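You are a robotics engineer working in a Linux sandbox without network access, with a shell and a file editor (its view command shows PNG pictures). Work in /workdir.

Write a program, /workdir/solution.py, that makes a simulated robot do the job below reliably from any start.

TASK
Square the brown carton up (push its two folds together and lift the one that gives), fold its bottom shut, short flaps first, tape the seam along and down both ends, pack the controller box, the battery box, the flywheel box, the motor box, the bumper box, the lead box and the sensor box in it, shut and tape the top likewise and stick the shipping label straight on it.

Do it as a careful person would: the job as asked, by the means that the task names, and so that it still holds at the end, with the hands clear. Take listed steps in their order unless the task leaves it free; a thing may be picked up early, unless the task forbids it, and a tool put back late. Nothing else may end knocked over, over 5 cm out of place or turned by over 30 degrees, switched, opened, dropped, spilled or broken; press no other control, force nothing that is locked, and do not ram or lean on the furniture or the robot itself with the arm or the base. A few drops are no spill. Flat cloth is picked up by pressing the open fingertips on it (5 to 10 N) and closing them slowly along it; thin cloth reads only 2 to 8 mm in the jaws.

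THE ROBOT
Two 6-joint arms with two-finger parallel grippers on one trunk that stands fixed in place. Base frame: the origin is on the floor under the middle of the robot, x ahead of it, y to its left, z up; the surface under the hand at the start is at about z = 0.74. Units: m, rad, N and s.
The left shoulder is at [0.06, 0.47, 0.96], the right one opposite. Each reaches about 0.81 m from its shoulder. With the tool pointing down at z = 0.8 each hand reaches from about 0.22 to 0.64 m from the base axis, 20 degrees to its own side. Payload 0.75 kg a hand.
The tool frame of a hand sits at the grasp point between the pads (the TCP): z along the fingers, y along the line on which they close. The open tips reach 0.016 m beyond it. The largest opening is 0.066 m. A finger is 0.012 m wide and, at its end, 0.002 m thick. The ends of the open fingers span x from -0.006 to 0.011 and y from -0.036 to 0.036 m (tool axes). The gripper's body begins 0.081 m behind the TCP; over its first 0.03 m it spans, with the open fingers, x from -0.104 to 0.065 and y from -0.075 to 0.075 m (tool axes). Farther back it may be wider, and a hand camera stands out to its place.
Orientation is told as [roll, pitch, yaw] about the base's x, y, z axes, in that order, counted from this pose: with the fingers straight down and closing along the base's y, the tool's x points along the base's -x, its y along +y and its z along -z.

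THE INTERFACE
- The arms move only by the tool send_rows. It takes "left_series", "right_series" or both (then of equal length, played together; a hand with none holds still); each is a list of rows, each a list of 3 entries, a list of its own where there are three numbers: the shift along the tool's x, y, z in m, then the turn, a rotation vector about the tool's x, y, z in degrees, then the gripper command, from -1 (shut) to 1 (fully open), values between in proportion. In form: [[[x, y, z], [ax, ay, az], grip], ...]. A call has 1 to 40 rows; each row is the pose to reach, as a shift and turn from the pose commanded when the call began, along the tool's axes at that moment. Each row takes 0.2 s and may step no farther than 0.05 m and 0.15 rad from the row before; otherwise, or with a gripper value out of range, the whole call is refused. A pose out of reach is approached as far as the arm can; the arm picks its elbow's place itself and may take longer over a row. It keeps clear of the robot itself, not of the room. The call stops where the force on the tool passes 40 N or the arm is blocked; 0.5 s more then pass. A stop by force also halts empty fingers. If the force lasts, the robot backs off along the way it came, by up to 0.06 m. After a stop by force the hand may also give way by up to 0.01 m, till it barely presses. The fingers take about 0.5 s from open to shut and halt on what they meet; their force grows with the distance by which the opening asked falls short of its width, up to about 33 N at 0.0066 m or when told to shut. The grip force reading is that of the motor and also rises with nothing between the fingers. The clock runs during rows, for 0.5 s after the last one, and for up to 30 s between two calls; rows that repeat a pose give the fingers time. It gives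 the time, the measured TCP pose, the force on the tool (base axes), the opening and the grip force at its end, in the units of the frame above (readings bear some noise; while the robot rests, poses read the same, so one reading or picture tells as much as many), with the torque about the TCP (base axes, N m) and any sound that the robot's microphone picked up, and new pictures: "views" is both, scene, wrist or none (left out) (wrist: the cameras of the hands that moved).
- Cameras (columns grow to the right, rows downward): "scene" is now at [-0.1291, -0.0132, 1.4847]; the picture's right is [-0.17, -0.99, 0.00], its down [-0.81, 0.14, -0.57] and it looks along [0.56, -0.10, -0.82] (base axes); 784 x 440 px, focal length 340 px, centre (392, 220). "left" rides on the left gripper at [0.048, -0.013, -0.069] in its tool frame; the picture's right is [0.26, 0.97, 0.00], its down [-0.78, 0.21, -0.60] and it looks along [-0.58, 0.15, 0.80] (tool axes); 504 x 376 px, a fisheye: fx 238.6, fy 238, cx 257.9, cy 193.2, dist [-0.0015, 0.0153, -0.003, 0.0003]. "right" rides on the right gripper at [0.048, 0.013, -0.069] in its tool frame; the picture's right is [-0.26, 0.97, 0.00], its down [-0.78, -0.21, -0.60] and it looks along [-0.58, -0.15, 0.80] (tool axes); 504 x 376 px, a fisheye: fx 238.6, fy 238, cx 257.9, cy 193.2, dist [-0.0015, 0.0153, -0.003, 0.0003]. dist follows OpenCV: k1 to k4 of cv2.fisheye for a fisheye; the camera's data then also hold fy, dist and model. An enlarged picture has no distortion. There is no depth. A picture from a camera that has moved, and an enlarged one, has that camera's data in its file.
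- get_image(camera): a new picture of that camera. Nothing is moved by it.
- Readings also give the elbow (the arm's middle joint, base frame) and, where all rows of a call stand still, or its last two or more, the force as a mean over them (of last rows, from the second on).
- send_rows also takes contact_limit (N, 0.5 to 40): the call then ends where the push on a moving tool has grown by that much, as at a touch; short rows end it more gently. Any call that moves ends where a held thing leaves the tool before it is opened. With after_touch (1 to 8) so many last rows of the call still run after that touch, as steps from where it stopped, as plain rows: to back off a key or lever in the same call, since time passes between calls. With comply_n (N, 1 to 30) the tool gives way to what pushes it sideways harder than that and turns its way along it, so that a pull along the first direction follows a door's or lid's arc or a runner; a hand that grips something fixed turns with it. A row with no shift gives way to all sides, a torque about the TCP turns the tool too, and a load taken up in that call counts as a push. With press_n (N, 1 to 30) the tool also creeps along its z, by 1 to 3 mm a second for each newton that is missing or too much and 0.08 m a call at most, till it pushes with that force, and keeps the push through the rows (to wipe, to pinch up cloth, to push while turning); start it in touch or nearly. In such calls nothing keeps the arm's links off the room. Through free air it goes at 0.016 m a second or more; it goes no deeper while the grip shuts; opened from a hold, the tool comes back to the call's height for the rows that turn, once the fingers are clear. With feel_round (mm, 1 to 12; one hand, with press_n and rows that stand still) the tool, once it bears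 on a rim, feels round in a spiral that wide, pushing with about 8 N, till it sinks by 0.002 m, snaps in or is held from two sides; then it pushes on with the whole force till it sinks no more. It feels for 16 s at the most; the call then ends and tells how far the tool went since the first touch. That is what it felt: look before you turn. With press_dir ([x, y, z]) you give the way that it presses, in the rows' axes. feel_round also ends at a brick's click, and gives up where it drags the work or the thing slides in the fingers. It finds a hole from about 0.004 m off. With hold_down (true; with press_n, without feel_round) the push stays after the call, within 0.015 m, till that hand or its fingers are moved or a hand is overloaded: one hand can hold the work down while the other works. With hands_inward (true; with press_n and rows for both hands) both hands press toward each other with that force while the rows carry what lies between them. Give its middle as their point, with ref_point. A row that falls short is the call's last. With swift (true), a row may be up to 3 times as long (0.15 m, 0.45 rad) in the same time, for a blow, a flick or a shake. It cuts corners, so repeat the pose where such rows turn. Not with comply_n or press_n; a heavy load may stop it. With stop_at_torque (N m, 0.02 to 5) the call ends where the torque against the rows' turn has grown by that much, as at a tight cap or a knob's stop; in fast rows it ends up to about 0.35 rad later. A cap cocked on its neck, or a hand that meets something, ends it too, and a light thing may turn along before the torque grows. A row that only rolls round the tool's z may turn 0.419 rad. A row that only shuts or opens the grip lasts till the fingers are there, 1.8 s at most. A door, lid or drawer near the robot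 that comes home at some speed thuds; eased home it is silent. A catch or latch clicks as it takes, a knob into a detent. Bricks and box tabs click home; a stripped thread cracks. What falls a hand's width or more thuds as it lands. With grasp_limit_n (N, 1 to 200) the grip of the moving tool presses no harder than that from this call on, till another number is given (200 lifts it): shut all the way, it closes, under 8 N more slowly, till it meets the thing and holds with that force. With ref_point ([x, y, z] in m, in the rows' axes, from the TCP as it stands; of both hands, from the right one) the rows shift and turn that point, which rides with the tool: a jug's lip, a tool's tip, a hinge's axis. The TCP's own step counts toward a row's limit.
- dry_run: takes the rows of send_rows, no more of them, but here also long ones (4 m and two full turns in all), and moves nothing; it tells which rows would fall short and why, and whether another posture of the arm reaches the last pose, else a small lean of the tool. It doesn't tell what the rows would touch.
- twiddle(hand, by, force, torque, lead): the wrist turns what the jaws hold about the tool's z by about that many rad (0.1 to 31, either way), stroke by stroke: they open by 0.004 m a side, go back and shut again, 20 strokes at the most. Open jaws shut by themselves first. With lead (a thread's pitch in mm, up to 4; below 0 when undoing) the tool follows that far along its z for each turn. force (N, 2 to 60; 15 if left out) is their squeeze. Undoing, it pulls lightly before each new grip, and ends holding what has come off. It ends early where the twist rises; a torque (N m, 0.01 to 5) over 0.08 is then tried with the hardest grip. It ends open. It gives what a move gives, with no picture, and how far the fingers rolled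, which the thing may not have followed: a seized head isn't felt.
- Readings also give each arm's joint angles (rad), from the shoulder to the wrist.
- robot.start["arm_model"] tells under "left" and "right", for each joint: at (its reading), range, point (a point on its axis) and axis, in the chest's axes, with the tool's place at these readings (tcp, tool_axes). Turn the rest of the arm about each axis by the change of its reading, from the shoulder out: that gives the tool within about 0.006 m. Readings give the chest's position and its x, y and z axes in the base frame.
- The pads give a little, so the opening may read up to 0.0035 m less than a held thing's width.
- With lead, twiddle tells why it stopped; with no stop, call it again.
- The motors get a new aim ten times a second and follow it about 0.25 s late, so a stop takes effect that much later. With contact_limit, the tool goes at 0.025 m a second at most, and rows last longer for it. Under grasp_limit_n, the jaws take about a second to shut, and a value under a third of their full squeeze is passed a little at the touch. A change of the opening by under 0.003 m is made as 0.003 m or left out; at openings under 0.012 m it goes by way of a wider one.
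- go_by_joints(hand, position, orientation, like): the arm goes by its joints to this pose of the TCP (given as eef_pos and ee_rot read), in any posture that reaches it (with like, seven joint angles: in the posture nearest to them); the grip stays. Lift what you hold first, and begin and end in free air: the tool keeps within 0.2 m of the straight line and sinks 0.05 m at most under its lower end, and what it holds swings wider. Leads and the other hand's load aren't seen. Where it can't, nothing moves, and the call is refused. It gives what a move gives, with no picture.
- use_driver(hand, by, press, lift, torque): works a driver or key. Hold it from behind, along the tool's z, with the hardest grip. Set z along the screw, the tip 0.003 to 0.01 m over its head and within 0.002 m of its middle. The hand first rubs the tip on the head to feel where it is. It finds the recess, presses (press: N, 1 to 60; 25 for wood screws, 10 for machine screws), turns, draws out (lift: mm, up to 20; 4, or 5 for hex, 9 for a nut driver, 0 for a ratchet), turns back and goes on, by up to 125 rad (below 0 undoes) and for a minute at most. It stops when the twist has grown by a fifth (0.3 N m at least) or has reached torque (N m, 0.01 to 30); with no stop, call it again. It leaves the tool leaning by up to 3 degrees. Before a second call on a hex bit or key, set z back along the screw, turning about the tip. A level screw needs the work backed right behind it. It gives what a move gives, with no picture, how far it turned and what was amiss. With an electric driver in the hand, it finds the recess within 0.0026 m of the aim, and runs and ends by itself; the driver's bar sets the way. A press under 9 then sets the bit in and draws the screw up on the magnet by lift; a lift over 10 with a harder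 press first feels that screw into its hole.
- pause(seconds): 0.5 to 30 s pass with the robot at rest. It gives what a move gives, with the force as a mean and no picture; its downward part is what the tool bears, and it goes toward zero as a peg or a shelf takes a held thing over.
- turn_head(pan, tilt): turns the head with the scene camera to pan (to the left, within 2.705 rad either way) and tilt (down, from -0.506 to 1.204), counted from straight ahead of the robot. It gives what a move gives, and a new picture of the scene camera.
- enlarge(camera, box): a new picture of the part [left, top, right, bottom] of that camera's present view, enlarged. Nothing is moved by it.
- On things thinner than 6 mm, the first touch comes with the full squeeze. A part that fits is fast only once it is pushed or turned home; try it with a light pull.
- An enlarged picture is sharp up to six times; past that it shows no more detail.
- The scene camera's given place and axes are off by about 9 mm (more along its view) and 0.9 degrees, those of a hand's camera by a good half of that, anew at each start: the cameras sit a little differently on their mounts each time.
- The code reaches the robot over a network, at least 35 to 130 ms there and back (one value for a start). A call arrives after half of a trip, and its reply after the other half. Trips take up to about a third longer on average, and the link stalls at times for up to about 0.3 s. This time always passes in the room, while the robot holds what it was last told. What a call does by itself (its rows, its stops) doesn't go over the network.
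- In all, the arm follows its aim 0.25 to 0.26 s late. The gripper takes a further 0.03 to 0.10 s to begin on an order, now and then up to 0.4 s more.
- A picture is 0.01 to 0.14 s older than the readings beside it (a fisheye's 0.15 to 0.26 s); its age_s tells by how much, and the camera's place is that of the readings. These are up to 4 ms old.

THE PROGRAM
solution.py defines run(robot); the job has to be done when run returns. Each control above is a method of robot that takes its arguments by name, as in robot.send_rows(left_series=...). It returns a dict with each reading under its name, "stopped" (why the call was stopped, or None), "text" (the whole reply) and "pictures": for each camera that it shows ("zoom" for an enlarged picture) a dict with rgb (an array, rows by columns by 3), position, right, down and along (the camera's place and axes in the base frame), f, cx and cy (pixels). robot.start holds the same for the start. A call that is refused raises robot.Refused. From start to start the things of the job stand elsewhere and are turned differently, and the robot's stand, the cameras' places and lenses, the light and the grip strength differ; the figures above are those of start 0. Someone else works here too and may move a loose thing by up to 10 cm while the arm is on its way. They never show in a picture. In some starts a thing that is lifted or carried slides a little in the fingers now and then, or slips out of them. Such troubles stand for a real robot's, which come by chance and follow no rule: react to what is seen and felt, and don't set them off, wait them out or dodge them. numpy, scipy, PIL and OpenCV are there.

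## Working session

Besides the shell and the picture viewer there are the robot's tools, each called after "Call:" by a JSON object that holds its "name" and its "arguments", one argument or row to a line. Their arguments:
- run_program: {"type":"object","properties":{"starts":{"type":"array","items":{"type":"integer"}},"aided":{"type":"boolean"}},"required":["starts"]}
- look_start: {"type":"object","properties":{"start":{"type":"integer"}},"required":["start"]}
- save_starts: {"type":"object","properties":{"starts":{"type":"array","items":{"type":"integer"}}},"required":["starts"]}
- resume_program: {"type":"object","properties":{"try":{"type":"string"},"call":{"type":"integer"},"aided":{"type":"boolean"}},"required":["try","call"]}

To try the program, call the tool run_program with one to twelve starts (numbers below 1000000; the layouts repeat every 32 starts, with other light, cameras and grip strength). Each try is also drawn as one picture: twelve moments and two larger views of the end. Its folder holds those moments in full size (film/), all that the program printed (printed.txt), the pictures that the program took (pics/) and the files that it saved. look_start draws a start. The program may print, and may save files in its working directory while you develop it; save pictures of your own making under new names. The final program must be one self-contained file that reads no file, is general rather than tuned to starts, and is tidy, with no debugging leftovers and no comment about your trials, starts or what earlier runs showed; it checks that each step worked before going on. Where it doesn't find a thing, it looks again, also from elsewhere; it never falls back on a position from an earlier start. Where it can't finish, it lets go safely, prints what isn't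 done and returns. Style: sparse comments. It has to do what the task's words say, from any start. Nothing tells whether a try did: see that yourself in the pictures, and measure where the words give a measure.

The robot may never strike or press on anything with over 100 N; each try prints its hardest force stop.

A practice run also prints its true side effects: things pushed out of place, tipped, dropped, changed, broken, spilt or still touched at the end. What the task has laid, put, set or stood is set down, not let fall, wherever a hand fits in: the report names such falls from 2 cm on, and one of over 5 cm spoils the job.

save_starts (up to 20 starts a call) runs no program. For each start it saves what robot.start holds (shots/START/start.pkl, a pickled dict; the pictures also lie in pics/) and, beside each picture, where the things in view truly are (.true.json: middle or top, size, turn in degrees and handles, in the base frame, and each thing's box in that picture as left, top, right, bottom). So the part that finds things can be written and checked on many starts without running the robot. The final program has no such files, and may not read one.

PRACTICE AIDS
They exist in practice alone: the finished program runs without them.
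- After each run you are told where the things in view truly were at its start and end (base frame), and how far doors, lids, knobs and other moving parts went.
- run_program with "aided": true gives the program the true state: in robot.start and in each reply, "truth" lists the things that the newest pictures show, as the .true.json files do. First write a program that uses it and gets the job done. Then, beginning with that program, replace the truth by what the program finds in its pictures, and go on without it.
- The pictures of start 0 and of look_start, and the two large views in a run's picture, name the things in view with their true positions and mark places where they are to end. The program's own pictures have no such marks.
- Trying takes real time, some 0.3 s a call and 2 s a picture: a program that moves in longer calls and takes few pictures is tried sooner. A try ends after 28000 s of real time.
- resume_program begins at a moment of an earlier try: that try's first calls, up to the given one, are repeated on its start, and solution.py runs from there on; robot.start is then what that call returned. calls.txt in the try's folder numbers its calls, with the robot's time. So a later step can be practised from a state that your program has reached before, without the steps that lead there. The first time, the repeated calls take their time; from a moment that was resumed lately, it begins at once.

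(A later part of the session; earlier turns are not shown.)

```bash
cd /workdir && cat src/see.py && cat tools.py show.sh mont.py
```

```text
# ------------------------------------------------------------------ shapes

BOXES = {  # size, and hue as (red - green, green - blue) of the colour scaled to a top of 1
    "controller": ((0.078, 0.052, 0.024), (-0.18, -0.43)),
    "battery": ((0.088, 0.042, 0.032), (0.18, 0.60)),
    "flywheel": ((0.056, 0.056, 0.020), None),
    "motor": ((0.050, 0.050, 0.038), (0.65, 0.03)),
    "bumper": ((0.064, 0.044, 0.028), (0.47, 0.32)),
    "lead": ((0.070, 0.040, 0.026), (-0.47, 0.33)),
    "sensor": ((0.052, 0.038, 0.022), (0.24, -0.42)),
}
ARM_ERRORS = np.repeat((0.015, 0.05, 0.005, 0.004, 0.008), 3)  # arm joints, wrist joints, base, camera place and turn
CARD, RED = (0.19, 0.215), (0.62, 0.04)


def cuboid(x, y, z):
    return np.array(list(itertools.product(x, y, z)), float)


def prism(profile, half):
    """A profile in x and z, drawn out along y."""
    return np.array([(x, y, z) for x, z in profile for y in (-half, half)])


def disc(x, y, radius, z):
    return np.array([(x + radius * np.cos(a), y + radius * np.sin(a), k) for a in np.arange(24) * np.pi / 12 for k in z])


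def placed(shape, centre, yaw):
    return [centre + piece @ rot_z(rad(yaw)).T for piece in shape]


FLAT = [prism([(-0.205, 0), (-0.205, 0.008), (-0.035, 0.014), (0.205, 0.014), (0.205, 0.006), (0.035, 0)], 0.0485),
        prism([(-0.201, 0.004), (-0.201, 0.008), (-0.039, 0.014), (-0.039, 0.01)], 0.1327),
        prism([(-0.031, 0.01), (-0.031, 0.014), (0.201, 0.014), (0.201, 0.01)], 0.1365),
        prism([(-0.201, 0), (-0.201, 0.004), (0.031, 0.004), (0.031, 0)], 0.1365),
        prism([(0.039, 0), (0.039, 0.004), (0.201, 0.01), (0.201, 0.006)], 0.1327)]
GUN = [cuboid((-0.063, 0.065), (-0.011, 0.011), (0.014, 0.044)), disc(0.125, 0.023, 0.037, (0.055,))]
FEEDER = [cuboid((-0.06, 0.06), (-0.034, 0.075), (0, 0.072))]
LABEL = [cuboid((-0.038, 0.038), (-0.057, 0.057), (0.075,))]


# ------------------------------------------------------------------ pictures

class View:
    """A picture, where its camera truly was, and its colours relative to the table's."""

    def __init__(self, picture, position=None, axes=None, white=None):
        self.picture = picture
        self.position = picture["position"] if position is None else position
        self.axes = camera_axes(picture) if axes is None else axes
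        self.rgb = cv2.GaussianBlur(picture["rgb"].astype(np.float32), (0, 0), 0.8) + 4
        self.white = self.table_colour() if white is None else white
        tint = self.rgb / self.white
        top = tint.max(-1)
        self.hue = -np.diff(tint, axis=-1) / top[..., None]
        pale = top[(norm(self.hue) < 0.06) & (top > 0.45)]
        self.light = top / (np.percentile(pale, 70) if pale.size > 0.05 * top.size else 1)

    def project(self, points):
        pic, d = self.picture, (points - self.position) @ self.axes
        if pic.get("model") == "fisheye":
            r = norm(d[..., :2]) + 1e-12
            t = np.arctan2(r, d[..., 2])
            scale = t * np.polyval([*pic["dist"][::-1], 1], t * t) / r
        else:
            scale = 1 / np.maximum(d[..., 2], 1e-3)
        return d[..., :2] * scale[..., None] * (pic["f"], pic.get("fy", pic["f"])) + (pic["cx"], pic["cy"])

    def point(self, pixel, z):
        """Where the ray of a pixel of an undistorted picture comes to the height z."""
        pic = self.picture
        ray = self.axes @ vec(pixel[0] - pic["cx"], pixel[1] - pic["cy"], pic["f"])
        return self.position + ray * (z - self.position[2]) / ray[2]

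    def scale(self, point):
        return self.picture["f"] / norm(point - self.position)

    @staticmethod
    def sample(image, pixels, outside=np.nan):
        return map_coordinates(image, [pixels[..., 1] - 0.5, pixels[..., 0] - 0.5], order=1, cval=outside)

    def read(self, image, points):
        return self.sample(image, self.project(points))

    def table_colour(self):
        points = cuboid(np.linspace(0.3, 0.68, 30), np.linspace(-0.6, 0.4, 60), (TABLE,))
        colours = np.stack([self.read(self.rgb[..., k], points) for k in range(3)], -1)
        colours = colours[np.isfinite(colours[:, 0])]
        return np.median(colours[colours.min(1) > np.percentile(colours.min(1), 75)], 0)

    def likeness(self, hue):
        """How much each pixel has of a hue, from 0 to 1; None stands for black."""
        if hue is None:
            return np.clip((0.68 - self.light) / 0.3, 0, 1) * np.clip((0.2 - norm(self.hue)) / 0.06, 0, 1)
        hue = np.array(hue, np.float32)
        share = self.hue @ hue / (hue @ hue)
        off = norm(self.hue - share[..., None] * hue) / (0.035 + 0.075 * norm(hue))
        fits = np.clip(2 - off, 0, 1) * np.clip((1.7 - share) / 0.25, 0, 1) * np.clip((self.light - 0.14) / 0.06, 0, 1)
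        return np.clip(share, 0, 1) * fits

    def card(self):
        """The likeness to card; NaN where something dark stands before it."""
        dark = cv2.morphologyEx((self.light < 0.3).astype(np.uint8), cv2.MORPH_OPEN, np.ones((9, 9), np.uint8))
        return np.where(cv2.dilate(dark, np.ones((5, 5), np.uint8)), np.float32("nan"), self.likeness(CARD))

    def outline(self, pieces, spacing=0.005):
        """Points on the silhouette of convex pieces, and its direction at each."""
        axes = frame(np.vstack(pieces).mean(0) - self.position, x=EY)

        def flat(points):
            d = (points - self.position) @ axes
            return d[..., :2] / d[..., 2:]

        rings = [v[cv2.convexHull(flat(v).astype(np.float32) * 1000, returnPoints=False)[:, 0]] for v in pieces]
        found = []
        for ring in rings:
            for a, b in zip(ring, np.roll(ring, -1, 0)):
                n = int(round(norm(b - a) / spacing))
                found += [np.r_[a + (b - a) * (k + 0.5) / n, unit(b - a)] for k in range(n)]
        points, along = np.hsplit(np.array(found), 2)
        beside = flat(points) + 0.002 * unit(flat(points + 0.001 * along) - flat(points))[:, ::-1] * (1, -1)
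        keep = np.ones(len(points), bool)
        for ring in rings:
            a = flat(ring)
            outward = (np.roll(a, -1, 0) - a)[:, ::-1] * (1, -1)
            keep &= ((beside[:, None] - a) * outward).sum(-1).max(1) > 0
        return points[keep], along[keep]

    def normals(self, points, along):
        pixels = self.project(points)
        return pixels, unit(self.project(points + 0.001 * along) - pixels)[:, ::-1] * (1, -1)

    def edges(self, field, points, along, reach):
        """The steps in a field near outline points: which have one, their normals, and the pixels of the steps."""
        pixels, normal = self.normals(points, along)
        offsets = np.arange(-np.ceil(reach) - 4, np.ceil(reach) + 4.1, 0.5)
        profile = self.sample(field, pixels[:, None] + normal[:, None] * offsets[:, None])
        total = np.cumsum(np.nan_to_num(profile), 1)
        step = (2 * total[:, 6:-6] - total[:, :-12] - total[:, 12:]) / 6
        step[np.isnan(profile[:, :-12] + profile[:, 12:])] = 0
        offsets = offsets[6:-6] + 0.25
        best = np.argmax((step * (1 - 0.25 * np.abs(offsets) / offsets.max()))[:, 1:-1], 1) + 1
        a, b, c = (step[np.arange(len(step)), best + k] for k in (-1, 0, 1))
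        at = offsets[best] + 0.25 * np.clip((a - c) / np.minimum(a - 2 * b + c, -1e-6), -2, 2)
        return (b > 0.33) & (b >= a - 0.01) & (b >= c - 0.01), normal, pixels + normal * at[:, None]

    def search(self, field, shape, centre, yaws, radius, step):
        """The place on a grid round the centre, and the yaw, at which a shape's outline has the most contrast."""
        grid = np.arange(-radius, radius + step / 2, step)
        shifts, width = cuboid(grid, grid, (0,)), max(2.0, 0.8 * step * self.scale(centre))
        field, best = cv2.GaussianBlur(np.nan_to_num(field), (0, 0), width / 2), (-9.0,)
        for yaw in yaws:
            points, along = self.outline(placed(shape, centre, yaw), max(0.006, 1.2 * step))
            normal, pixels = self.normals(points, along)[1] * width, self.project(points + shifts[:, None])
            score = np.nan_to_num(self.sample(field, pixels - normal) - self.sample(field, pixels + normal)).mean(1)
            best = max(best, (score.max(), centre + shifts[score.argmax()], yaw), key=lambda b: b[0])
        return best[1:]

    def fit(self, field, shape, centre, yaw, reaches=(0.008, 0.004, 0.003)):
        """Slides a shape onto the edges of a field; gives its place, its yaw and the share of its outline found."""
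        scale, share = self.scale(centre), 0.0
        for reach in reaches:
            points, along = self.outline(placed(shape, centre, yaw), 0.003)
            good, normal, target = self.edges(field, points, along, reach * scale)
            if good.sum() < 12:
                return centre, yaw, 0.0

            def misfit(x):
                moved = centre + vec(x[0], x[1], 0) + (points[good] - centre) @ rot_z(x[2]).T
                return np.r_[((self.project(moved) - target[good]) * normal[good]).sum(1) / scale / reach, x * (3, 3, 0.3)]

            result = least_squares(misfit, np.zeros(3), loss="cauchy", f_scale=0.3, x_scale=(1, 1, 10))
            centre, yaw = centre + vec(*result.x[:2], 0), yaw + np.degrees(result.x[2])
            share = (np.abs(result.fun[:-3]) * reach < max(0.002, 1.2 / scale)).sum() / len(points)
        return centre, yaw, share

    def blobs(self, field, area, z):
        """Middles of the patches of a field that are about as large as an area, the largest first."""
        size = 1 + 2 * int(0.003 * self.scale(vec(0.45, 0, TABLE)))
        mask = cv2.morphologyEx((field > 0.6).astype(np.uint8), cv2.MORPH_CLOSE, np.ones((size, size), np.uint8))
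        stats, middles = cv2.connectedComponentsWithStats(mask)[2:]
        found = [(n, self.point(middle + 0.5, z)) for n, middle in zip(stats[1:, 4], middles[1:]) if n > 15]
        found = [(n / self.scale(p) ** 2 / area, p) for n, p in found if 0.2 < p[0] < 0.85 and -0.8 < p[1] < 0.75]
        return [p for n, p in sorted(found, key=lambda f: -f[0]) if 0.12 < n < 8]

    def find_box(self, name, near=None, floor=TABLE):
        """The box as a Block, on whichever face it lies, and how well it fits."""
        size, hue = BOXES[name]
        field, best = self.likeness(hue), (None, 0.0)
        spots = self.blobs(field, size[0] * size[1], floor + 0.015)[:6] if near is None else [near]
        for order in ((0, 1, 2), (0, 2, 1), (1, 2, 0)):
            x, y, z = (size[k] for k in order)
            shape = [CORNERS * (x, y, z) / 2]
            for spot in spots:
                spot = vec(*spot[:2], floor + z / 2)
                centre, yaw, share = self.fit(field, shape, *self.search(field, shape, spot, range(0, 180, 12), 0.016, 0.004))
                inside = np.nan_to_num(self.read(field, centre + CORNERS * (x, y, z) / 4 @ rot_z(rad(yaw)).T)).mean()
                if inside > 0.4 and share > best[1] + 0.1 * (best[0] is not None and best[0].size[2] != z):
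                    best = Block(centre, yaw, (x, y, z)), share
            if best[1] > 0.8:
                break
        return best

    def find_flat(self, centre=None, yaw=None, radius=0.024):
        field = self.card()
        if centre is None:
            centre, yaw = self.search(field, FLAT, vec(0.42, -0.1, TABLE), range(-138, -41, 6), 0.3, 0.02)
        guess = self.search(field, FLAT, centre, yaw + np.arange(-9, 10, 3), radius, radius / 5)
        return self.fit(field, FLAT, *guess, reaches=(0.012, 0.006, 0.003))

    def find_gun(self):
        field = self.likeness(RED)
        fits = [self.fit(field, GUN, *self.search(field, GUN, vec(*spot[:2], TABLE), range(-60, 61, 5), 0.03, 0.006))
                for spot in self.blobs(field, 0.005, TABLE + 0.03)[:5]]
        return max(fits, key=lambda f: f[2], default=(None, 0.0, 0.0))

    def find_label(self):
        """The label on its feeder: found by the dark feeder, placed by its own edges."""
        dark, pale = self.likeness(None), np.clip((self.light - 0.4) / 0.4, 0, 1)
        fits = []
        for spot in self.blobs(dark, 0.016, TABLE + 0.04)[:5]:
            guess = self.search(dark, FEEDER, vec(*spot[:2], TABLE), range(-130, -45, 6), 0.048, 0.008)
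            guess = self.search(pale, LABEL, guess[0], guess[1] + np.arange(-12, 13, 3), 0.018, 0.003)
            fits.append(self.fit(pale, LABEL, *guess, reaches=(0.004, 0.003)))
        return max(fits, key=lambda f: f[2], default=(None, 0.0, 0.0))

    def find_table(self):
        """The x of the table's near edge and the y of its left edge."""
        pale = np.clip(1.5 - norm(cv2.GaussianBlur(self.hue, (0, 0), 1.5)) / 0.03, 0, 1) * (self.light > 0.4)
        xs, ys = np.arange(0.1, 0.66, 0.005), np.arange(-0.6, 0.85, 0.005)
        top = np.nan_to_num(self.read(pale, cuboid(xs, ys, (TABLE,)))).reshape(len(xs), -1)
        rows, columns = top[:, ys < 0.35].mean(1), top[xs > 0.32].mean(0)
        near = xs[np.argmax(np.cumsum(0.2 - rows))]
        return near, ys[np.argmax(np.cumsum(np.where(ys < 0.3, 1, columns - 0.35)))]


class Eyes:
    """Takes pictures with the calibrated cameras."""

    def __init__(self, rig):
        self.rig = rig
        self.error = np.zeros(6)
        self.whole = rig.robot.turn_head(pan=0.0, tilt=0.9)["pictures"]["scene"]
        self.white = {"scene": View(self.whole).white}

    @staticmethod
    def scene_camera(picture, error):
        return picture["position"] + error[:3], expm(error[3:]) @ camera_axes(picture)

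    def hand_camera(self, h, q, offset, base, mount):
        (p, R), (place, axes) = fk(h, q + offset)[:2], self.rig.arm[h].eye
        return p + base + R @ (place + mount[:3]), R @ expm(mount[3:]) @ axes

    def scene(self, points=None):
        """A new picture of the scene camera, enlarged on these points."""
        if points is None:
            picture = self.rig.robot.get_image(camera="scene")["pictures"]["scene"]
        else:
            pixels = View(self.whole, *self.scene_camera(self.whole, self.error), self.white["scene"]).project(points)
            size = vec(*self.whole["rgb"].shape[1::-1])
            half = size * np.clip((np.ptp(pixels, axis=0) / size).max(), 1 / 5, 1) / 2
            middle = np.clip((pixels.min(0) + pixels.max(0)) / 2, half, size - half)
            box = [int(k) for k in (*(middle - half), *(middle + half))]
            picture = self.rig.robot.enlarge(camera="scene", box=box)["pictures"]["zoom"]
        return View(picture, *self.scene_camera(picture, self.error), self.white["scene"])

    def hand(self, h):
        rig, arm = self.rig, self.rig.arm[h]
        rig.play({h: [(arm.want, arm.gap, arm.push)]}, views="wrist")
        camera = self.hand_camera(h, rig.joints(h), arm.offset, arm.base, arm.mount)
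        return View(rig.last["pictures"][h], *camera, self.white.get(h))

    def viewpoints(self, h, target, count):
        """Postures that show the target and tell the most about the arm's errors."""
        rig, (place, axes), poses = self.rig, self.rig.arm[h].eye, []
        for ahead, across, roll, far in rig.random.uniform((-0.3, -0.2, 0, 0.27), (0.9, 1.1, 2 * np.pi, 0.38), (1500, 4)):
            look = unit(vec(ahead, across * SIDE[h], -1))
            R = frame(look, x=EX) @ rot_z(roll) @ rot_x(-0.25) @ axes.T
            poses.append(Pose(target - far * look - R @ place, R))
        Q = rig.arm[h].postures(poses).reshape(-1, 6)
        Q = Q[(margin(Q) > 0.2) & (np.abs(Q[:, 4]) > 0.3) & (Q[:, 2] > 0.7) & (np.abs(Q[:, 3]) < 2.3)]
        Q = Q[rig.clearance(h, Q) > 0.05]
        errors = np.array([np.hstack([jacobian(h, q), np.eye(6)[:, :3], np.kron(np.eye(2), fk(h, q)[1])]) for q in Q])
        gains = errors.swapaxes(1, 2) @ (errors / np.repeat((0.002, 0.005), 3)[:, None] ** 2)
        known, chosen = np.diag(ARM_ERRORS ** -2), []
        for _ in range(count):
            i = np.argmax(np.linalg.slogdet(known + gains)[1])
            known, gains[i] = known + gains[i], 0
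            chosen.append(Q[i])
        return sorted(chosen, key=lambda q: (q[4] < 0, q[5]))

    def calibrate(self, shots, centre, yaw):
        """Fits the errors of both arms and of all cameras to views (camera, joint angles, View) of the flat carton."""
        spread = np.r_[np.repeat((0.007, 0.012), 3), 0.05, 0.05, 5, ARM_ERRORS, ARM_ERRORS]
        x = np.zeros(len(spread))

        def unpack(x):
            e = x * spread
            return e[:6], (centre + vec(e[6], e[7], 0), yaw + e[8]), {h: np.split(a, (6, 9)) for h, a in zip(HANDS, np.split(e[9:], 2))}

        def aim_views(x):
            error, flat, arms = unpack(x)
            for h, q, view in shots:
                view.position, view.axes = self.hand_camera(h, q, *arms[h]) if h in arms else self.scene_camera(view.picture, error)
            return flat

        def misfit(x):
            at, turn = aim_views(x)
            return np.concatenate([((view.project(at + points @ rot_z(rad(turn)).T) - target) * normal).sum(1)
                                   for view, points, normal, target in seen] + [x])

        fields = [view.card() for _, _, view in shots]
        places = [view.find_flat(centre, yaw, 0.06)[:2] for _, _, view in shots]
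        for reach in (12, 12, 6, 3, 2):
            seen, counts = [], []
            for (_, _, view), field, (at, turn) in zip(shots, fields, places):
                points, along = view.outline(placed(FLAT, at, turn), 0.008)
                good, normal, target = view.edges(field, points, along, reach)
                seen.append((view, (points[good] - at) @ rot_z(rad(turn)), normal[good], target[good]))
                counts.append(good.mean())
            result = least_squares(misfit, x, loss="soft_l1" if reach > 6 else "cauchy", f_scale=max(0.6, reach / 6), max_nfev=15)
            x = result.x
            places = [aim_views(x)] * len(shots)
        self.error, flat, arms = unpack(x)
        for h, (offset, base, mount) in arms.items():
            self.rig.arm[h].offset, self.rig.arm[h].base, self.rig.arm[h].mount = offset, base, mount
        log("cal res", np.median(np.abs(result.fun)).round(2), np.round(counts, 2))  #D
        return flat, counts
import json, glob, os
exec(open('/workdir/src/core.py').read())
if os.path.exists('/workdir/src/see.py'): exec(compile(open('/workdir/src/see.py').read(),'/workdir/src/see.py','exec'))
exec(open('/workdir/src/dev.py').read())
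from PIL import Image
def load(f):
    d=json.load(open(f.replace('.png','.json')))
    for k in ('position','right','down','along'): d[k]=np.array(d[k])
    d['rgb']=np.array(Image.open(f).convert('RGB')); return d
def sheet(ims, cols, w, name='pics/m.png'):
    ims=[cv2.resize(np.ascontiguousarray(i),(w,int(w*i.shape[0]/i.shape[1])),interpolation=cv2.INTER_AREA) for i in ims]
    H=max(i.shape[0] for i in ims); out=np.zeros((H*((len(ims)+cols-1)//cols),w*cols,3),np.uint8)
    for k,i in enumerate(ims): out[k//cols*H:k//cols*H+i.shape[0],k%cols*w:k%cols*w+w]=i
    Image.fromarray(out).save('/workdir/'+name)
def things(n):
    T={}
    for f in glob.glob(f'/workdir/shots/{n}/pics/*.true.json'):
        d=json.load(open(f)); d=d if isinstance(d,list) else d['things']
        for t in d: T[t['name']]=t
    return T
def ortho(v,im,z=TABLE,x=(0.1,0.95),y=(-0.95,0.85),s=0.004):
    X,Y=np.meshgrid(np.arange(x[1],x[0],-s),np.arange(y[1],y[0],-s),indexing='ij'); uv=v.project(np.stack([X,Y,0*X+z],-1)).astype(np.float32)
    return cv2.remap(im.astype(np.float32),uv[...,0]-.5,uv[...,1]-.5,cv2.INTER_LINEAR)
#!/bin/bash
# show.sh [cols w] : montage of the zooms of the last run + log
cd /workdir; R=${RUN:-$(ls -dt runs/* | head -1)}; echo $R; cat $R/log.txt 2>/dev/null | cut -c1-220 | tail -${N:-60}; python3 mont.py pics/m.png ${1:-3} ${2:-520} $(ls $R/pics/*.png | grep -v '/000_' | grep -v scene | tail -${M:-12})
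import sys
from PIL import Image, ImageDraw
def mont(files, out, cols=2, w=784):
    ims=[]
    for f in files:
        im=Image.open(f).convert('RGB'); s=w/im.width
        im=im.resize((w,int(im.height*s)),Image.LANCZOS)
        ImageDraw.Draw(im).text((3,3),f.split('/')[-1],fill=(255,255,0)); ims.append(im)
    rows=[ims[i:i+cols] for i in range(0,len(ims),cols)]
    H=sum(max(i.height for i in r) for r in rows)
    W=Image.new('RGB',(w*cols,H)); y=0
    for r in rows:
        for k,i in enumerate(r): W.paste(i,(k*w,y))
        y+=max(i.height for i in r)
    W.save(out)
if __name__=='__main__':
    mont(sys.argv[4:],sys.argv[1],int(sys.argv[2]),int(sys.argv[3]))
```

Call:
{"name": "run_program", "arguments": {
  "starts": [0],
  "aided": true
}}

```text
start 0: the program ran to its end; ended at 369 s after 151 calls; force stops 0; side effects: none; picture: runs/058_start0/film.png
truly, at the start (base frame, m): controller box middle [0.504, 0.351, 0.752], turned -90.0 degrees; brown carton inside top [0.357, -0.026, 0.828], turned -94.0 degrees; battery box middle [0.346, 0.275, 0.756], turned 169.0 degrees; flywheel box middle [0.573, -0.086, 0.75], turned 89.0 degrees; motor box middle [0.469, 0.225, 0.759], turned -131.0 degrees; bumper box middle [0.613, 0.326, 0.754], turned -10.0 degrees; lead box middle [0.589, -0.2, 0.753], turned 131.0 degrees; sensor box middle [0.63, 0.07, 0.751], turned 156.0 degrees; shipping label middle [0.682, -0.331, 0.815], turned -88.0 degrees; brown carton front bottom flap middle [0.308, -0.022, 0.742], turned to 0.0 degrees (shut 90.0, open 0.0); brown carton back bottom flap middle [0.295, -0.191, 0.752], turned to 0.0 degrees (shut 90.0, open 0.0); brown carton left bottom flap middle [0.315, 0.013, 0.749], turned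 to 0.0 degrees (shut 90.0, open 0.0); brown carton back wall middle [0.388, -0.199, 0.752], turned to 178.0 degrees (shut 90.0, open 0.0); brown carton left wall middle [0.404, 0.006, 0.749], turned to 2.0 degrees (shut 90.0, open 0.0); brown carton left top flap middle [0.494, -0.001, 0.749], turned to 0.0 degrees (shut 90.0, open 0.0); brown carton front top flap middle [0.495, -0.037, 0.742], turned to 0.0 degrees (shut 90.0, open 0.0)
truly, at the end (base frame, m): brown carton middle [0.402, -0.023, 0.742], turned -95.0 degrees; controller box middle [0.504, 0.351, 0.752], turned -90.0 degrees; brown carton inside top [0.357, -0.02, 0.828], turned -95.0 degrees; battery box middle [0.346, 0.275, 0.756], turned 169.0 degrees; flywheel box middle [0.415, 0.418, 0.75], turned -90.0 degrees; motor box middle [0.324, 0.418, 0.759], turned 91.0 degrees; bumper box middle [0.613, 0.326, 0.754], turned -10.0 degrees; lead box middle [0.383, 0.343, 0.753], turned 180.0 degrees; sensor box middle [0.63, 0.07, 0.751], turned 156.0 degrees; shipping label middle [0.682, -0.331, 0.815], turned -88.0 degrees; red tape gun middle [0.462, -0.432, 0.769], turned -13.0 degrees
truly, parts that move: brown carton front bottom flap turns from 90 (shut) to 0 (open) degrees: 0 at the start, 0 to 0.1 on the way, 0.1 at the end; brown carton back bottom flap turns from 90 (shut) to 0 (open) degrees: 0 at the start, 0 to 0 on the way, 0 at the end; brown carton left bottom flap turns from 90 (shut) to 0 (open) degrees: 0 at the start, 0 to 0.2 on the way, 0.2 at the end; brown carton back wall turns from 90 (shut) to 0 (open) degrees: 178 at the start, 178 to 178 on the way, 178 at the end; brown carton left wall turns from 90 (shut) to 0 (open) degrees: 2 at the start, 2 to 2 on the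 way, 2 at the end; brown carton left top flap turns from 90 (shut) to 0 (open) degrees: 0 at the start, 0 to 0 on the way, 0 at the end; brown carton front top flap turns from 90 (shut) to 0 (open) degrees: 0 at the start, 0 to 0 on the way, 0 at the end; brown carton right bottom flap turns from 90 (shut) to 0 (open) degrees: -0 at the start, -0 to -0 on the way, -0 at the end
```

```bash
cd /workdir && cat runs/058_start0/log.txt | cut -c1-200
```

```text
cal res 0.26 [0.69 0.76 0.68 0.61 0.68 0.78 0.67 0.8  0.66 0.63 0.55 0.77 0.66 0.8  0.7  0.72 0.82]
CK calibrate #66 t=180
survey con[7. 2.]-1 bat[6. 1.]1 fly[6. 2.]-0 mot[7. 2.]-2 bum[8. 2.]-0 lea[7. 2.]2 sen[9. 2.]1 gun[10.  2.]1 label[6. 1.]-1 [0.25 0.5 ]
CK survey #70 t=180
shift motor left (90, 0, 0) [0.325 0.42  0.759] 0
   see motor near [4. 3. 0.] yaw -1 share 0.87
   grasp motor left (90, 0, 0) finger-truth y 5 box [5. 4. 0.] lag [1. 1. 0.] w -0.9
   see motor put [1. 2. 0.] yaw -1 share 1.00
shift flywheel right (180, 30, 0) [0.37  0.    0.761] 150
   see flywheel near [5. 3. 0.] yaw -1 share 0.93
   grasp flywheel right (180, 30, 0) finger-truth y 2 box [4. 2. 0.] lag [-3. -0. -2.] w -1.0
   see flywheel put [7. 3. 0.] yaw 0 share 1.00
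shift flywheel left (0, 10, 0) [0.415 0.42  0.75 ] 0
   see flywheel near [8. 1. 0.] yaw 0 share 0.86
   grasp flywheel left (0, 10, 0) finger-truth y 4 box [ 7. -1.  0.] lag [-1. -2.  1.] w -0.9
   see flywheel put [0. 2. 0.] yaw 0 share 1.00
shift lead right (0, 10, 0) [0.37  0.    0.764] 0
   see lead near [4. 3. 0.] yaw 0 share 0.96
   grasp lead right (0, 10, 0) finger-truth y 5 box [6. 4. 0.] lag [1. 3. 3.] w -1.1
   see lead put [6. 3. 0.] yaw 0 share 1.00
shift lead left (180, 10, 0) [0.385 0.345 0.753] 0
   see lead near [8. 3. 0.] yaw 0 share 0.93
   grasp lead left (180, 10, 0) finger-truth y 2 box [ 8. -0.  0.] lag [ 2. -2.  2.] w -0.9
   see lead put [2. 2. 0.] yaw 0 share 1.00
survey con[7. 2.]-1 bat[6. 1.]1 fly[5. 0.]1 mot[6. 0.]0 bum[8. 2.]0 lea[7. 1.]1 sen[9. 2.]1 gun[10.  2.]1 label[6. 1.]-1 [0.25 0.5 ]
CK clear #151 t=369
DONE
```

View /workdir/runs/058_start0/film.png

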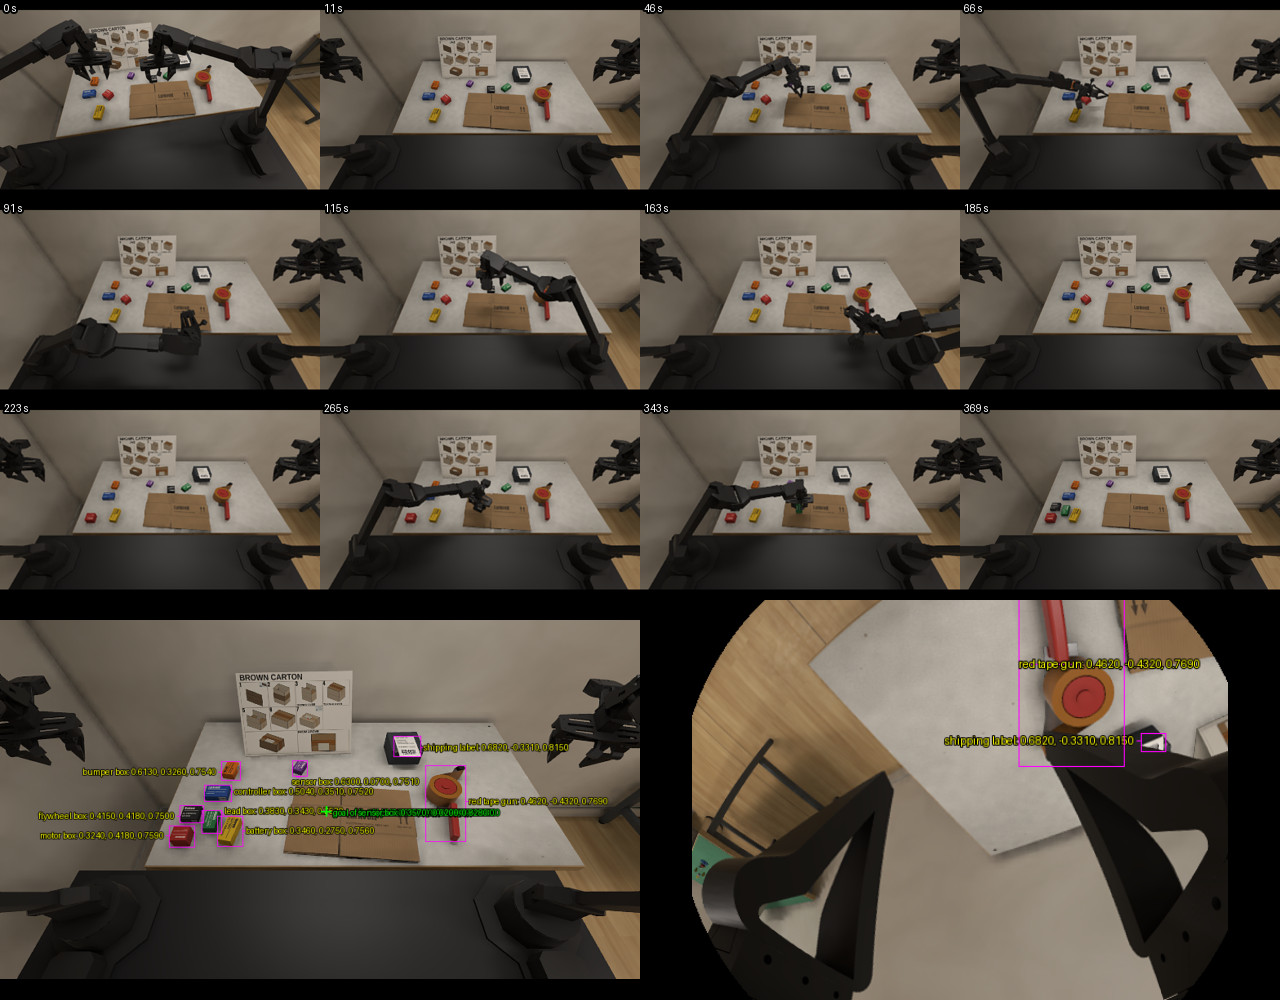

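```bash
cd /workdir && for e in e13 e14 e16 e21; do echo "#### $e"; cat exp/$e.py; done; echo; sed -n '1,200p' old/dev1.py | grep -v '^$' | tail -50
```

```text
#### e13
def T(g, n): return [t for t in g.last["truth"] if t["name"] == "brown carton " + n][0]
def run(robot):
    g = rig0(robot); robot = g.robot
    g.last = robot.turn_head(pan=0, tilt=0.85)
    a = rad(-94.4); u = vec(np.cos(a), np.sin(a), 0); v = vec(-u[1], u[0], 0)
    o = vec(0.402, -0.029, TABLE) - 0.12 * u
    def tool(h, lean): return frame(-EZ * np.cos(rad(lean)) - SIDE[h] * u * np.sin(rad(lean)), x=-u)
    L, R = tool("left", 27), tool("right", -10)
    g.hold(left=-1, right=-1)
    goto(g, left=tipat(o - 0.014 * u + 0.05 * EZ, L), right=tipat(o + 0.428 * u + 0.05 * EZ, R))
    g.move(left=tipat(o - 0.014 * u + 0.007 * EZ, L), right=tipat(o + 0.428 * u + 0.007 * EZ, R), shift=0.01); g.settle(*HANDS)
    def go(d, tl):
        e = u * np.cos(rad(tl)) + EZ * np.sin(rad(tl))
        return g.move(left=tipat(o + (d * 0.5 - 0.004) * u, L), right=tipat(o + (0.42 - d * 0.5) * e + 0.002 * EZ, R), shift=0.004)
    tip = lambda h: g.pose(h)[0] + TIP * g.pose(h)[1][:, 2]
    go(-0.012, 0); go(0.008, 0); go(0.012, 3)
    for d in np.arange(0.018, 0.07, 0.006):
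        go(d, 3); al = T(g, "left wall")["now"]
        if al > 6: break
    def poses(al, squeeze, down):
        A = o + u * np.interp(al, [10, 90], [0.012, 0.13]); e = u * np.cos(rad(al)) + EZ * np.sin(rad(al))
        C = A + 0.244 * u + 0.17 * e + 0.008 * EZ
        lp = A + 0.003 * EZ + u * (squeeze / 2 - 0.006)
        R = tool("right", np.interp(al, [30, 90, 115, 150], [-10, -27, -27, -10]))
        rp = C + R @ vec(-0.011, 0, 0.014) - squeeze / 2 * u - down * unit(e + EZ)
        return tipat(lp, tool("left", np.interp(al, [35, 90], [27, 50]))), tipat(rp, R)
    for als in ([25, 30, 40, 50], [60, 70], [80, 90]):
        P = [poses(al, np.interp(al, [25, 60], [0.016, 0.008]), np.interp(al, [70, 90], [0, 0.006])) for al in als]
        g.move(left=[p[0] for p in P], right=[p[1] for p in P], shift=0.008); rep(g, f"a{als[-1]}"); snap(g)
    g.move(right=poses(97, 0.004, 0.012)[1], shift=0.005); rep(g, "pre"); snap(g)
    lp, lR = g.aim("left")
    g.move(left=(lp - 0.03 * u + 0.002 * EZ, lR), shift=0.005); g.move(left=[(lp - 0.05 * u + 0.04 * EZ, lR), (lp - 0.16 * u + 0.16 * EZ, lR)]); rep(g, "leftoff", "right"); snap(g)
    ck(g, "a90")
    for als in ([100, 110, 120], [130, 140], [150, 160, 168]):
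        g.move(right=[poses(al, 0, np.interp(al, [130, 160], [0.012, 0.004]))[1] for al in als], shift=0.008); rep(g, f"a{als[-1]}", "right"); snap(g)
    g.move(right=[poses(al, 0, 0.0)[1] for al in range(160, 79, -10)], shift=0.01); rep(g, "back", "right"); snap(g)
    p, R = g.aim("right"); g.move(right=(p + 0.05 * u + 0.05 * EZ, R)); snap(g)
    g.last = robot.pause(seconds=20); tr(g.last)
    ck(g, "square")
#### e14
def run(robot):
    g = rig0(robot); robot = g.robot
    a = rad(-94.4); u = vec(np.cos(a), np.sin(a), 0); v = vec(-u[1], u[0], 0)
    o = vec(0.402, -0.029, TABLE) - 0.12 * u
    def tool(h, lean): return frame(-EZ * np.cos(rad(lean)) - SIDE[h] * u * np.sin(rad(lean)), x=-u)
    lp, lR = g.aim("left"); g.move(left=(lp + 0.12 * EZ - 0.05 * u, lR))
    def pose(al, down, back):
        A = o + u * (0.13 + back); e = u * np.cos(rad(al)) + EZ * np.sin(rad(al))
        C = A + 0.244 * u + 0.17 * e + 0.008 * EZ
        R = tool("right", np.interp(al, [90, 110, 140, 160], [-27, -42, -42, -25]))
        return tipat(C + R @ vec(-0.011, 0, 0.014) - down * EZ, R)
    def rel(top):
        out = []
        for al in range(top, 59, -10):
            g.move(right=pose(al, 0.004 if al > 90 else 0, 0.0), shift=0.01); out.append((al, [t["now"] for t in g.last["truth"] if t["name"].endswith("right wall")][0]))
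        log(out)
    snap(g); g.last = robot.pause(seconds=20); tr(g.last); rel(90)
    g.move(right=[pose(al, np.interp(al, [80, 100], [0, 0.012]), 0) for al in range(70, 121, 10)], shift=0.008); tr(g.last)
    g.last = robot.pause(seconds=10); tr(g.last); rel(110); snap(g)
#### e16
def run(robot):
    g = rig0(robot); robot = g.robot
    p, R = g.aim("right"); g.move(right=(p + 0.12 * EZ + vec(0, -0.04, 0), R))
    u = dirs(-97); v = np.cross(EZ, u)
    c0 = vec(0.403, -0.082, 0.829); c1 = vec(0.33, -0.07, 0.8765)
    def hand(h, c, turn, back, k, grip):
        Q = expm(-u * rad(turn))
        z = v * np.cos(rad(k)) - EZ * np.sin(rad(k))
        return (c + Q @ (SIDE[h] * 0.122 * u - (0.112 + back) * v + (0.048 + 0.3 * back) * EZ), frame(z, y=-u), grip)
    def both(*a, **k): return {h: hand(h, *a, **k) for h in HANDS}
    def leg(L): return [both(c0 + (c1 - c0) * vec(1, 1, 0) * t / 90 + EZ * dz, t, 0, 15 + t * 75 / 90, -1) for t, dz in L]
    S = [[both(c0 + 0.08 * EZ, 0, 0.075, 35, 0.6), both(c0, 0, 0.055, 18, 0.6), both(c0, 0, 0, 15, 0.6)],
         leg([(0, 0.03), (10, 0.06), (20, 0.08)]), leg([(t, 0.095) for t in (30, 40, 50, 60)]), leg([(70, 0.09), (80, 0.08), (90, 0.07)]), leg([(90, 0.047)]), [both(c1, 90, 0.045, 80, 0.3)]]
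    g.hold(left=0.6, right=0.6)
    enter(g, **{h: [p[h] for s in S for p in s] for h in HANDS})
    for i, s in enumerate(S):
        g.move(**{h: [p[h] for p in s] for h in HANDS}, shift=0.012)
        if i in (0, 4): g.settle(*HANDS)
        if i == 0: g.hold(3, left=-1, right=-1)
        if i == 4: g.hold(3, left=0.3, right=0.3)
        rep(g, f"s{i}"); snap(g)
    parts(g); ck(g, "stood")
#### e21
def run(robot):
    g = rig0(robot); robot = g.robot
    u = dirs(-97.5); c = vec(0.390, -0.078, 0.923)
    def hand(h, th, r=0.062, out=0.0):
        o = SIDE[h] * u; th_ = rad(th)
        e = EZ * np.cos(th_) - o * np.sin(th_); n = o * np.cos(th_) + EZ * np.sin(th_)
        lean = rad(np.interp(th, [0, 60, 90, 135], [50, 35, 25, 15]))
        return tipat(c + 0.120 * o + r * e + (0.005 + out) * n, frame(-EZ * np.cos(lean) - o * np.sin(lean), x=-o), -1)
    def both(L, **k): return {h: [hand(h, t, **k) for t in L] for h in HANDS}
    g.move(**both([60]))
    for top, wait in ((148, 0), (148, 10), (148, 30), (148, 60)):
        g.move(**both(list(range(70, 141, 10)) + [top]), shift=0.008); rep(g, "top"); snap(g)
        for _ in range(wait // 10): g.last = robot.pause(seconds=10)
        tr(g.last)
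        g.move(**both(range(140, 50, -10)), shift=0.008); snap(g)
        g.last = robot.pause(seconds=10); tr(g.last)
    g.move(**both([30], r=0.12, out=0.03)); ck(g, "short")

        out += [blend(a, b, k / n) for k in range(1, n + 1)]
    return out
def enter(g, **paths):
    Q = {}
    for h, P in paths.items():
        m, qs = plan(g, h, dense(P))
        log("plan", h, round(m, 2), None if qs is None else (np.array(qs).min(0), np.array(qs).max(0)))
        if m < 0: raise Failed(f"no path {h} {m}")
        Q[h] = qs[0]
    return g.swing(**Q)
def tapes(g):
    for t in g.last.get("truth", []):
        if "tape" in t["name"]: log("   ", {k: v for k, v in t.items() if k != "box"})
EYE = {h: (vec(0.048, 0.013 * SIDE[h], -0.069), frame(vec(-0.58, -0.15 * SIDE[h], 0.80), x=vec(-0.26 * SIDE[h], 0.97, 0))) for h in HANDS}
def lookat(g, h, target, eye):
    best = (-9,)
    for a in range(0, 360, 20):
        z = unit(target - eye); C = frame(z, x=EZ + 0.01 * EX) @ rot_z(rad(a)); R = C @ EYE[h][1].T; p = eye - R @ EYE[h][0]
        for q in g.arm[h].solutions((p, R)):
            low = min((p + R @ vec(*k))[2] for k in ((-0.115, 0, -0.1), (0, 0.075, -0.09), (0, -0.075, -0.09), (0, 0, 0.016)))
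            s = min(margin(q), 0.3) + min(abs(q[4]), 0.4) - 0.05 * np.abs(q - g.arm[h].want).sum() + 3 * min(low - 0.82, 0)
            if margin(q) > 0.03 and q[4] > 0.2 and s > best[0]: best = (s, q)
    if len(best) < 2: raise Failed("no look")
    g.swing(**{h: best[1]}); g.hold(2, **{h: g.arm[h].grip})
def roller(g):
    p, R = g.pose("right"); G = R @ GT.T
    return p + G @ (ROLLER - GP)
def true_roller(g, t):
    k = [k for k in g.last.get("truth", []) if "tape gun" in k["name"]]
    if not k: return vec(0, 0, 0), 0
    o, m = np.array(k[0]["handles"][0]), np.array(k[0]["centre"]); d = m - o
    psi = np.arctan2(-d[2], -d @ t) + np.arctan2(0.0175, 0.0935)
    ug = -(t * np.cos(psi) + EZ * np.sin(psi)); vg = np.cross(np.cross(EZ, t), ug)
    return m + 0.1355 * ug - 0.0545 * vg, np.degrees(psi)
def stroker(g, c, t):
    def at(s, z, psi): return gunpose(c + s * t + (z + 0.004) * EZ, t, rad(psi))
    def go(*L, shift=0.003):
        for k in L:
            g.move(right=at(*k), shift=shift, turn=0.03); r = roller(g) - c; tr_, ps = true_roller(g, t); tr_ = tr_ - c
            log(k, f"s{r @ t:.3f} z{r[2] - 0.004:.3f} true s{tr_ @ t:.3f} z{tr_[2]:.3f} w{tr_ @ np.cross(EZ, t):.3f} psi{ps:.0f} {[(k_['yaw'], k_['tilt']) for k_ in g.last.get('truth', []) if 'tape gun' in k_['name']]} F{g.force('right') @ t:.1f} {g.force('right')[2]:.1f} w{g.width('right') * 1000:.1f}")
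    return at, go
def swivel(g, qb, pt, n=24):
    """wrist joints straight to qb, the tool point pt going straight"""
    A = g.arm["right"]; qa = A.want.copy(); where = lambda q: (lambda p, R: p + R @ pt)(*A.pose(q))
    Q = []
    for k in np.arange(1, n + 1) / n:
        q = qa + (qb - qa) * k; goal = where(qa) * (1 - k) + where(qb) * k
        q[:3] = least_squares(lambda x: where(np.r_[x, q[3:]]) - goal, q[:3]).x; Q.append(q)
    log("swivel", np.degrees(Q[n // 2]).round(0), "tilt", [round(np.degrees(np.arcsin((A.pose(q)[1] @ GT.T)[2, 2]))) for q in Q[::4]])
    return g.play({"right": [(q, A.grip) for q in Q]})
```

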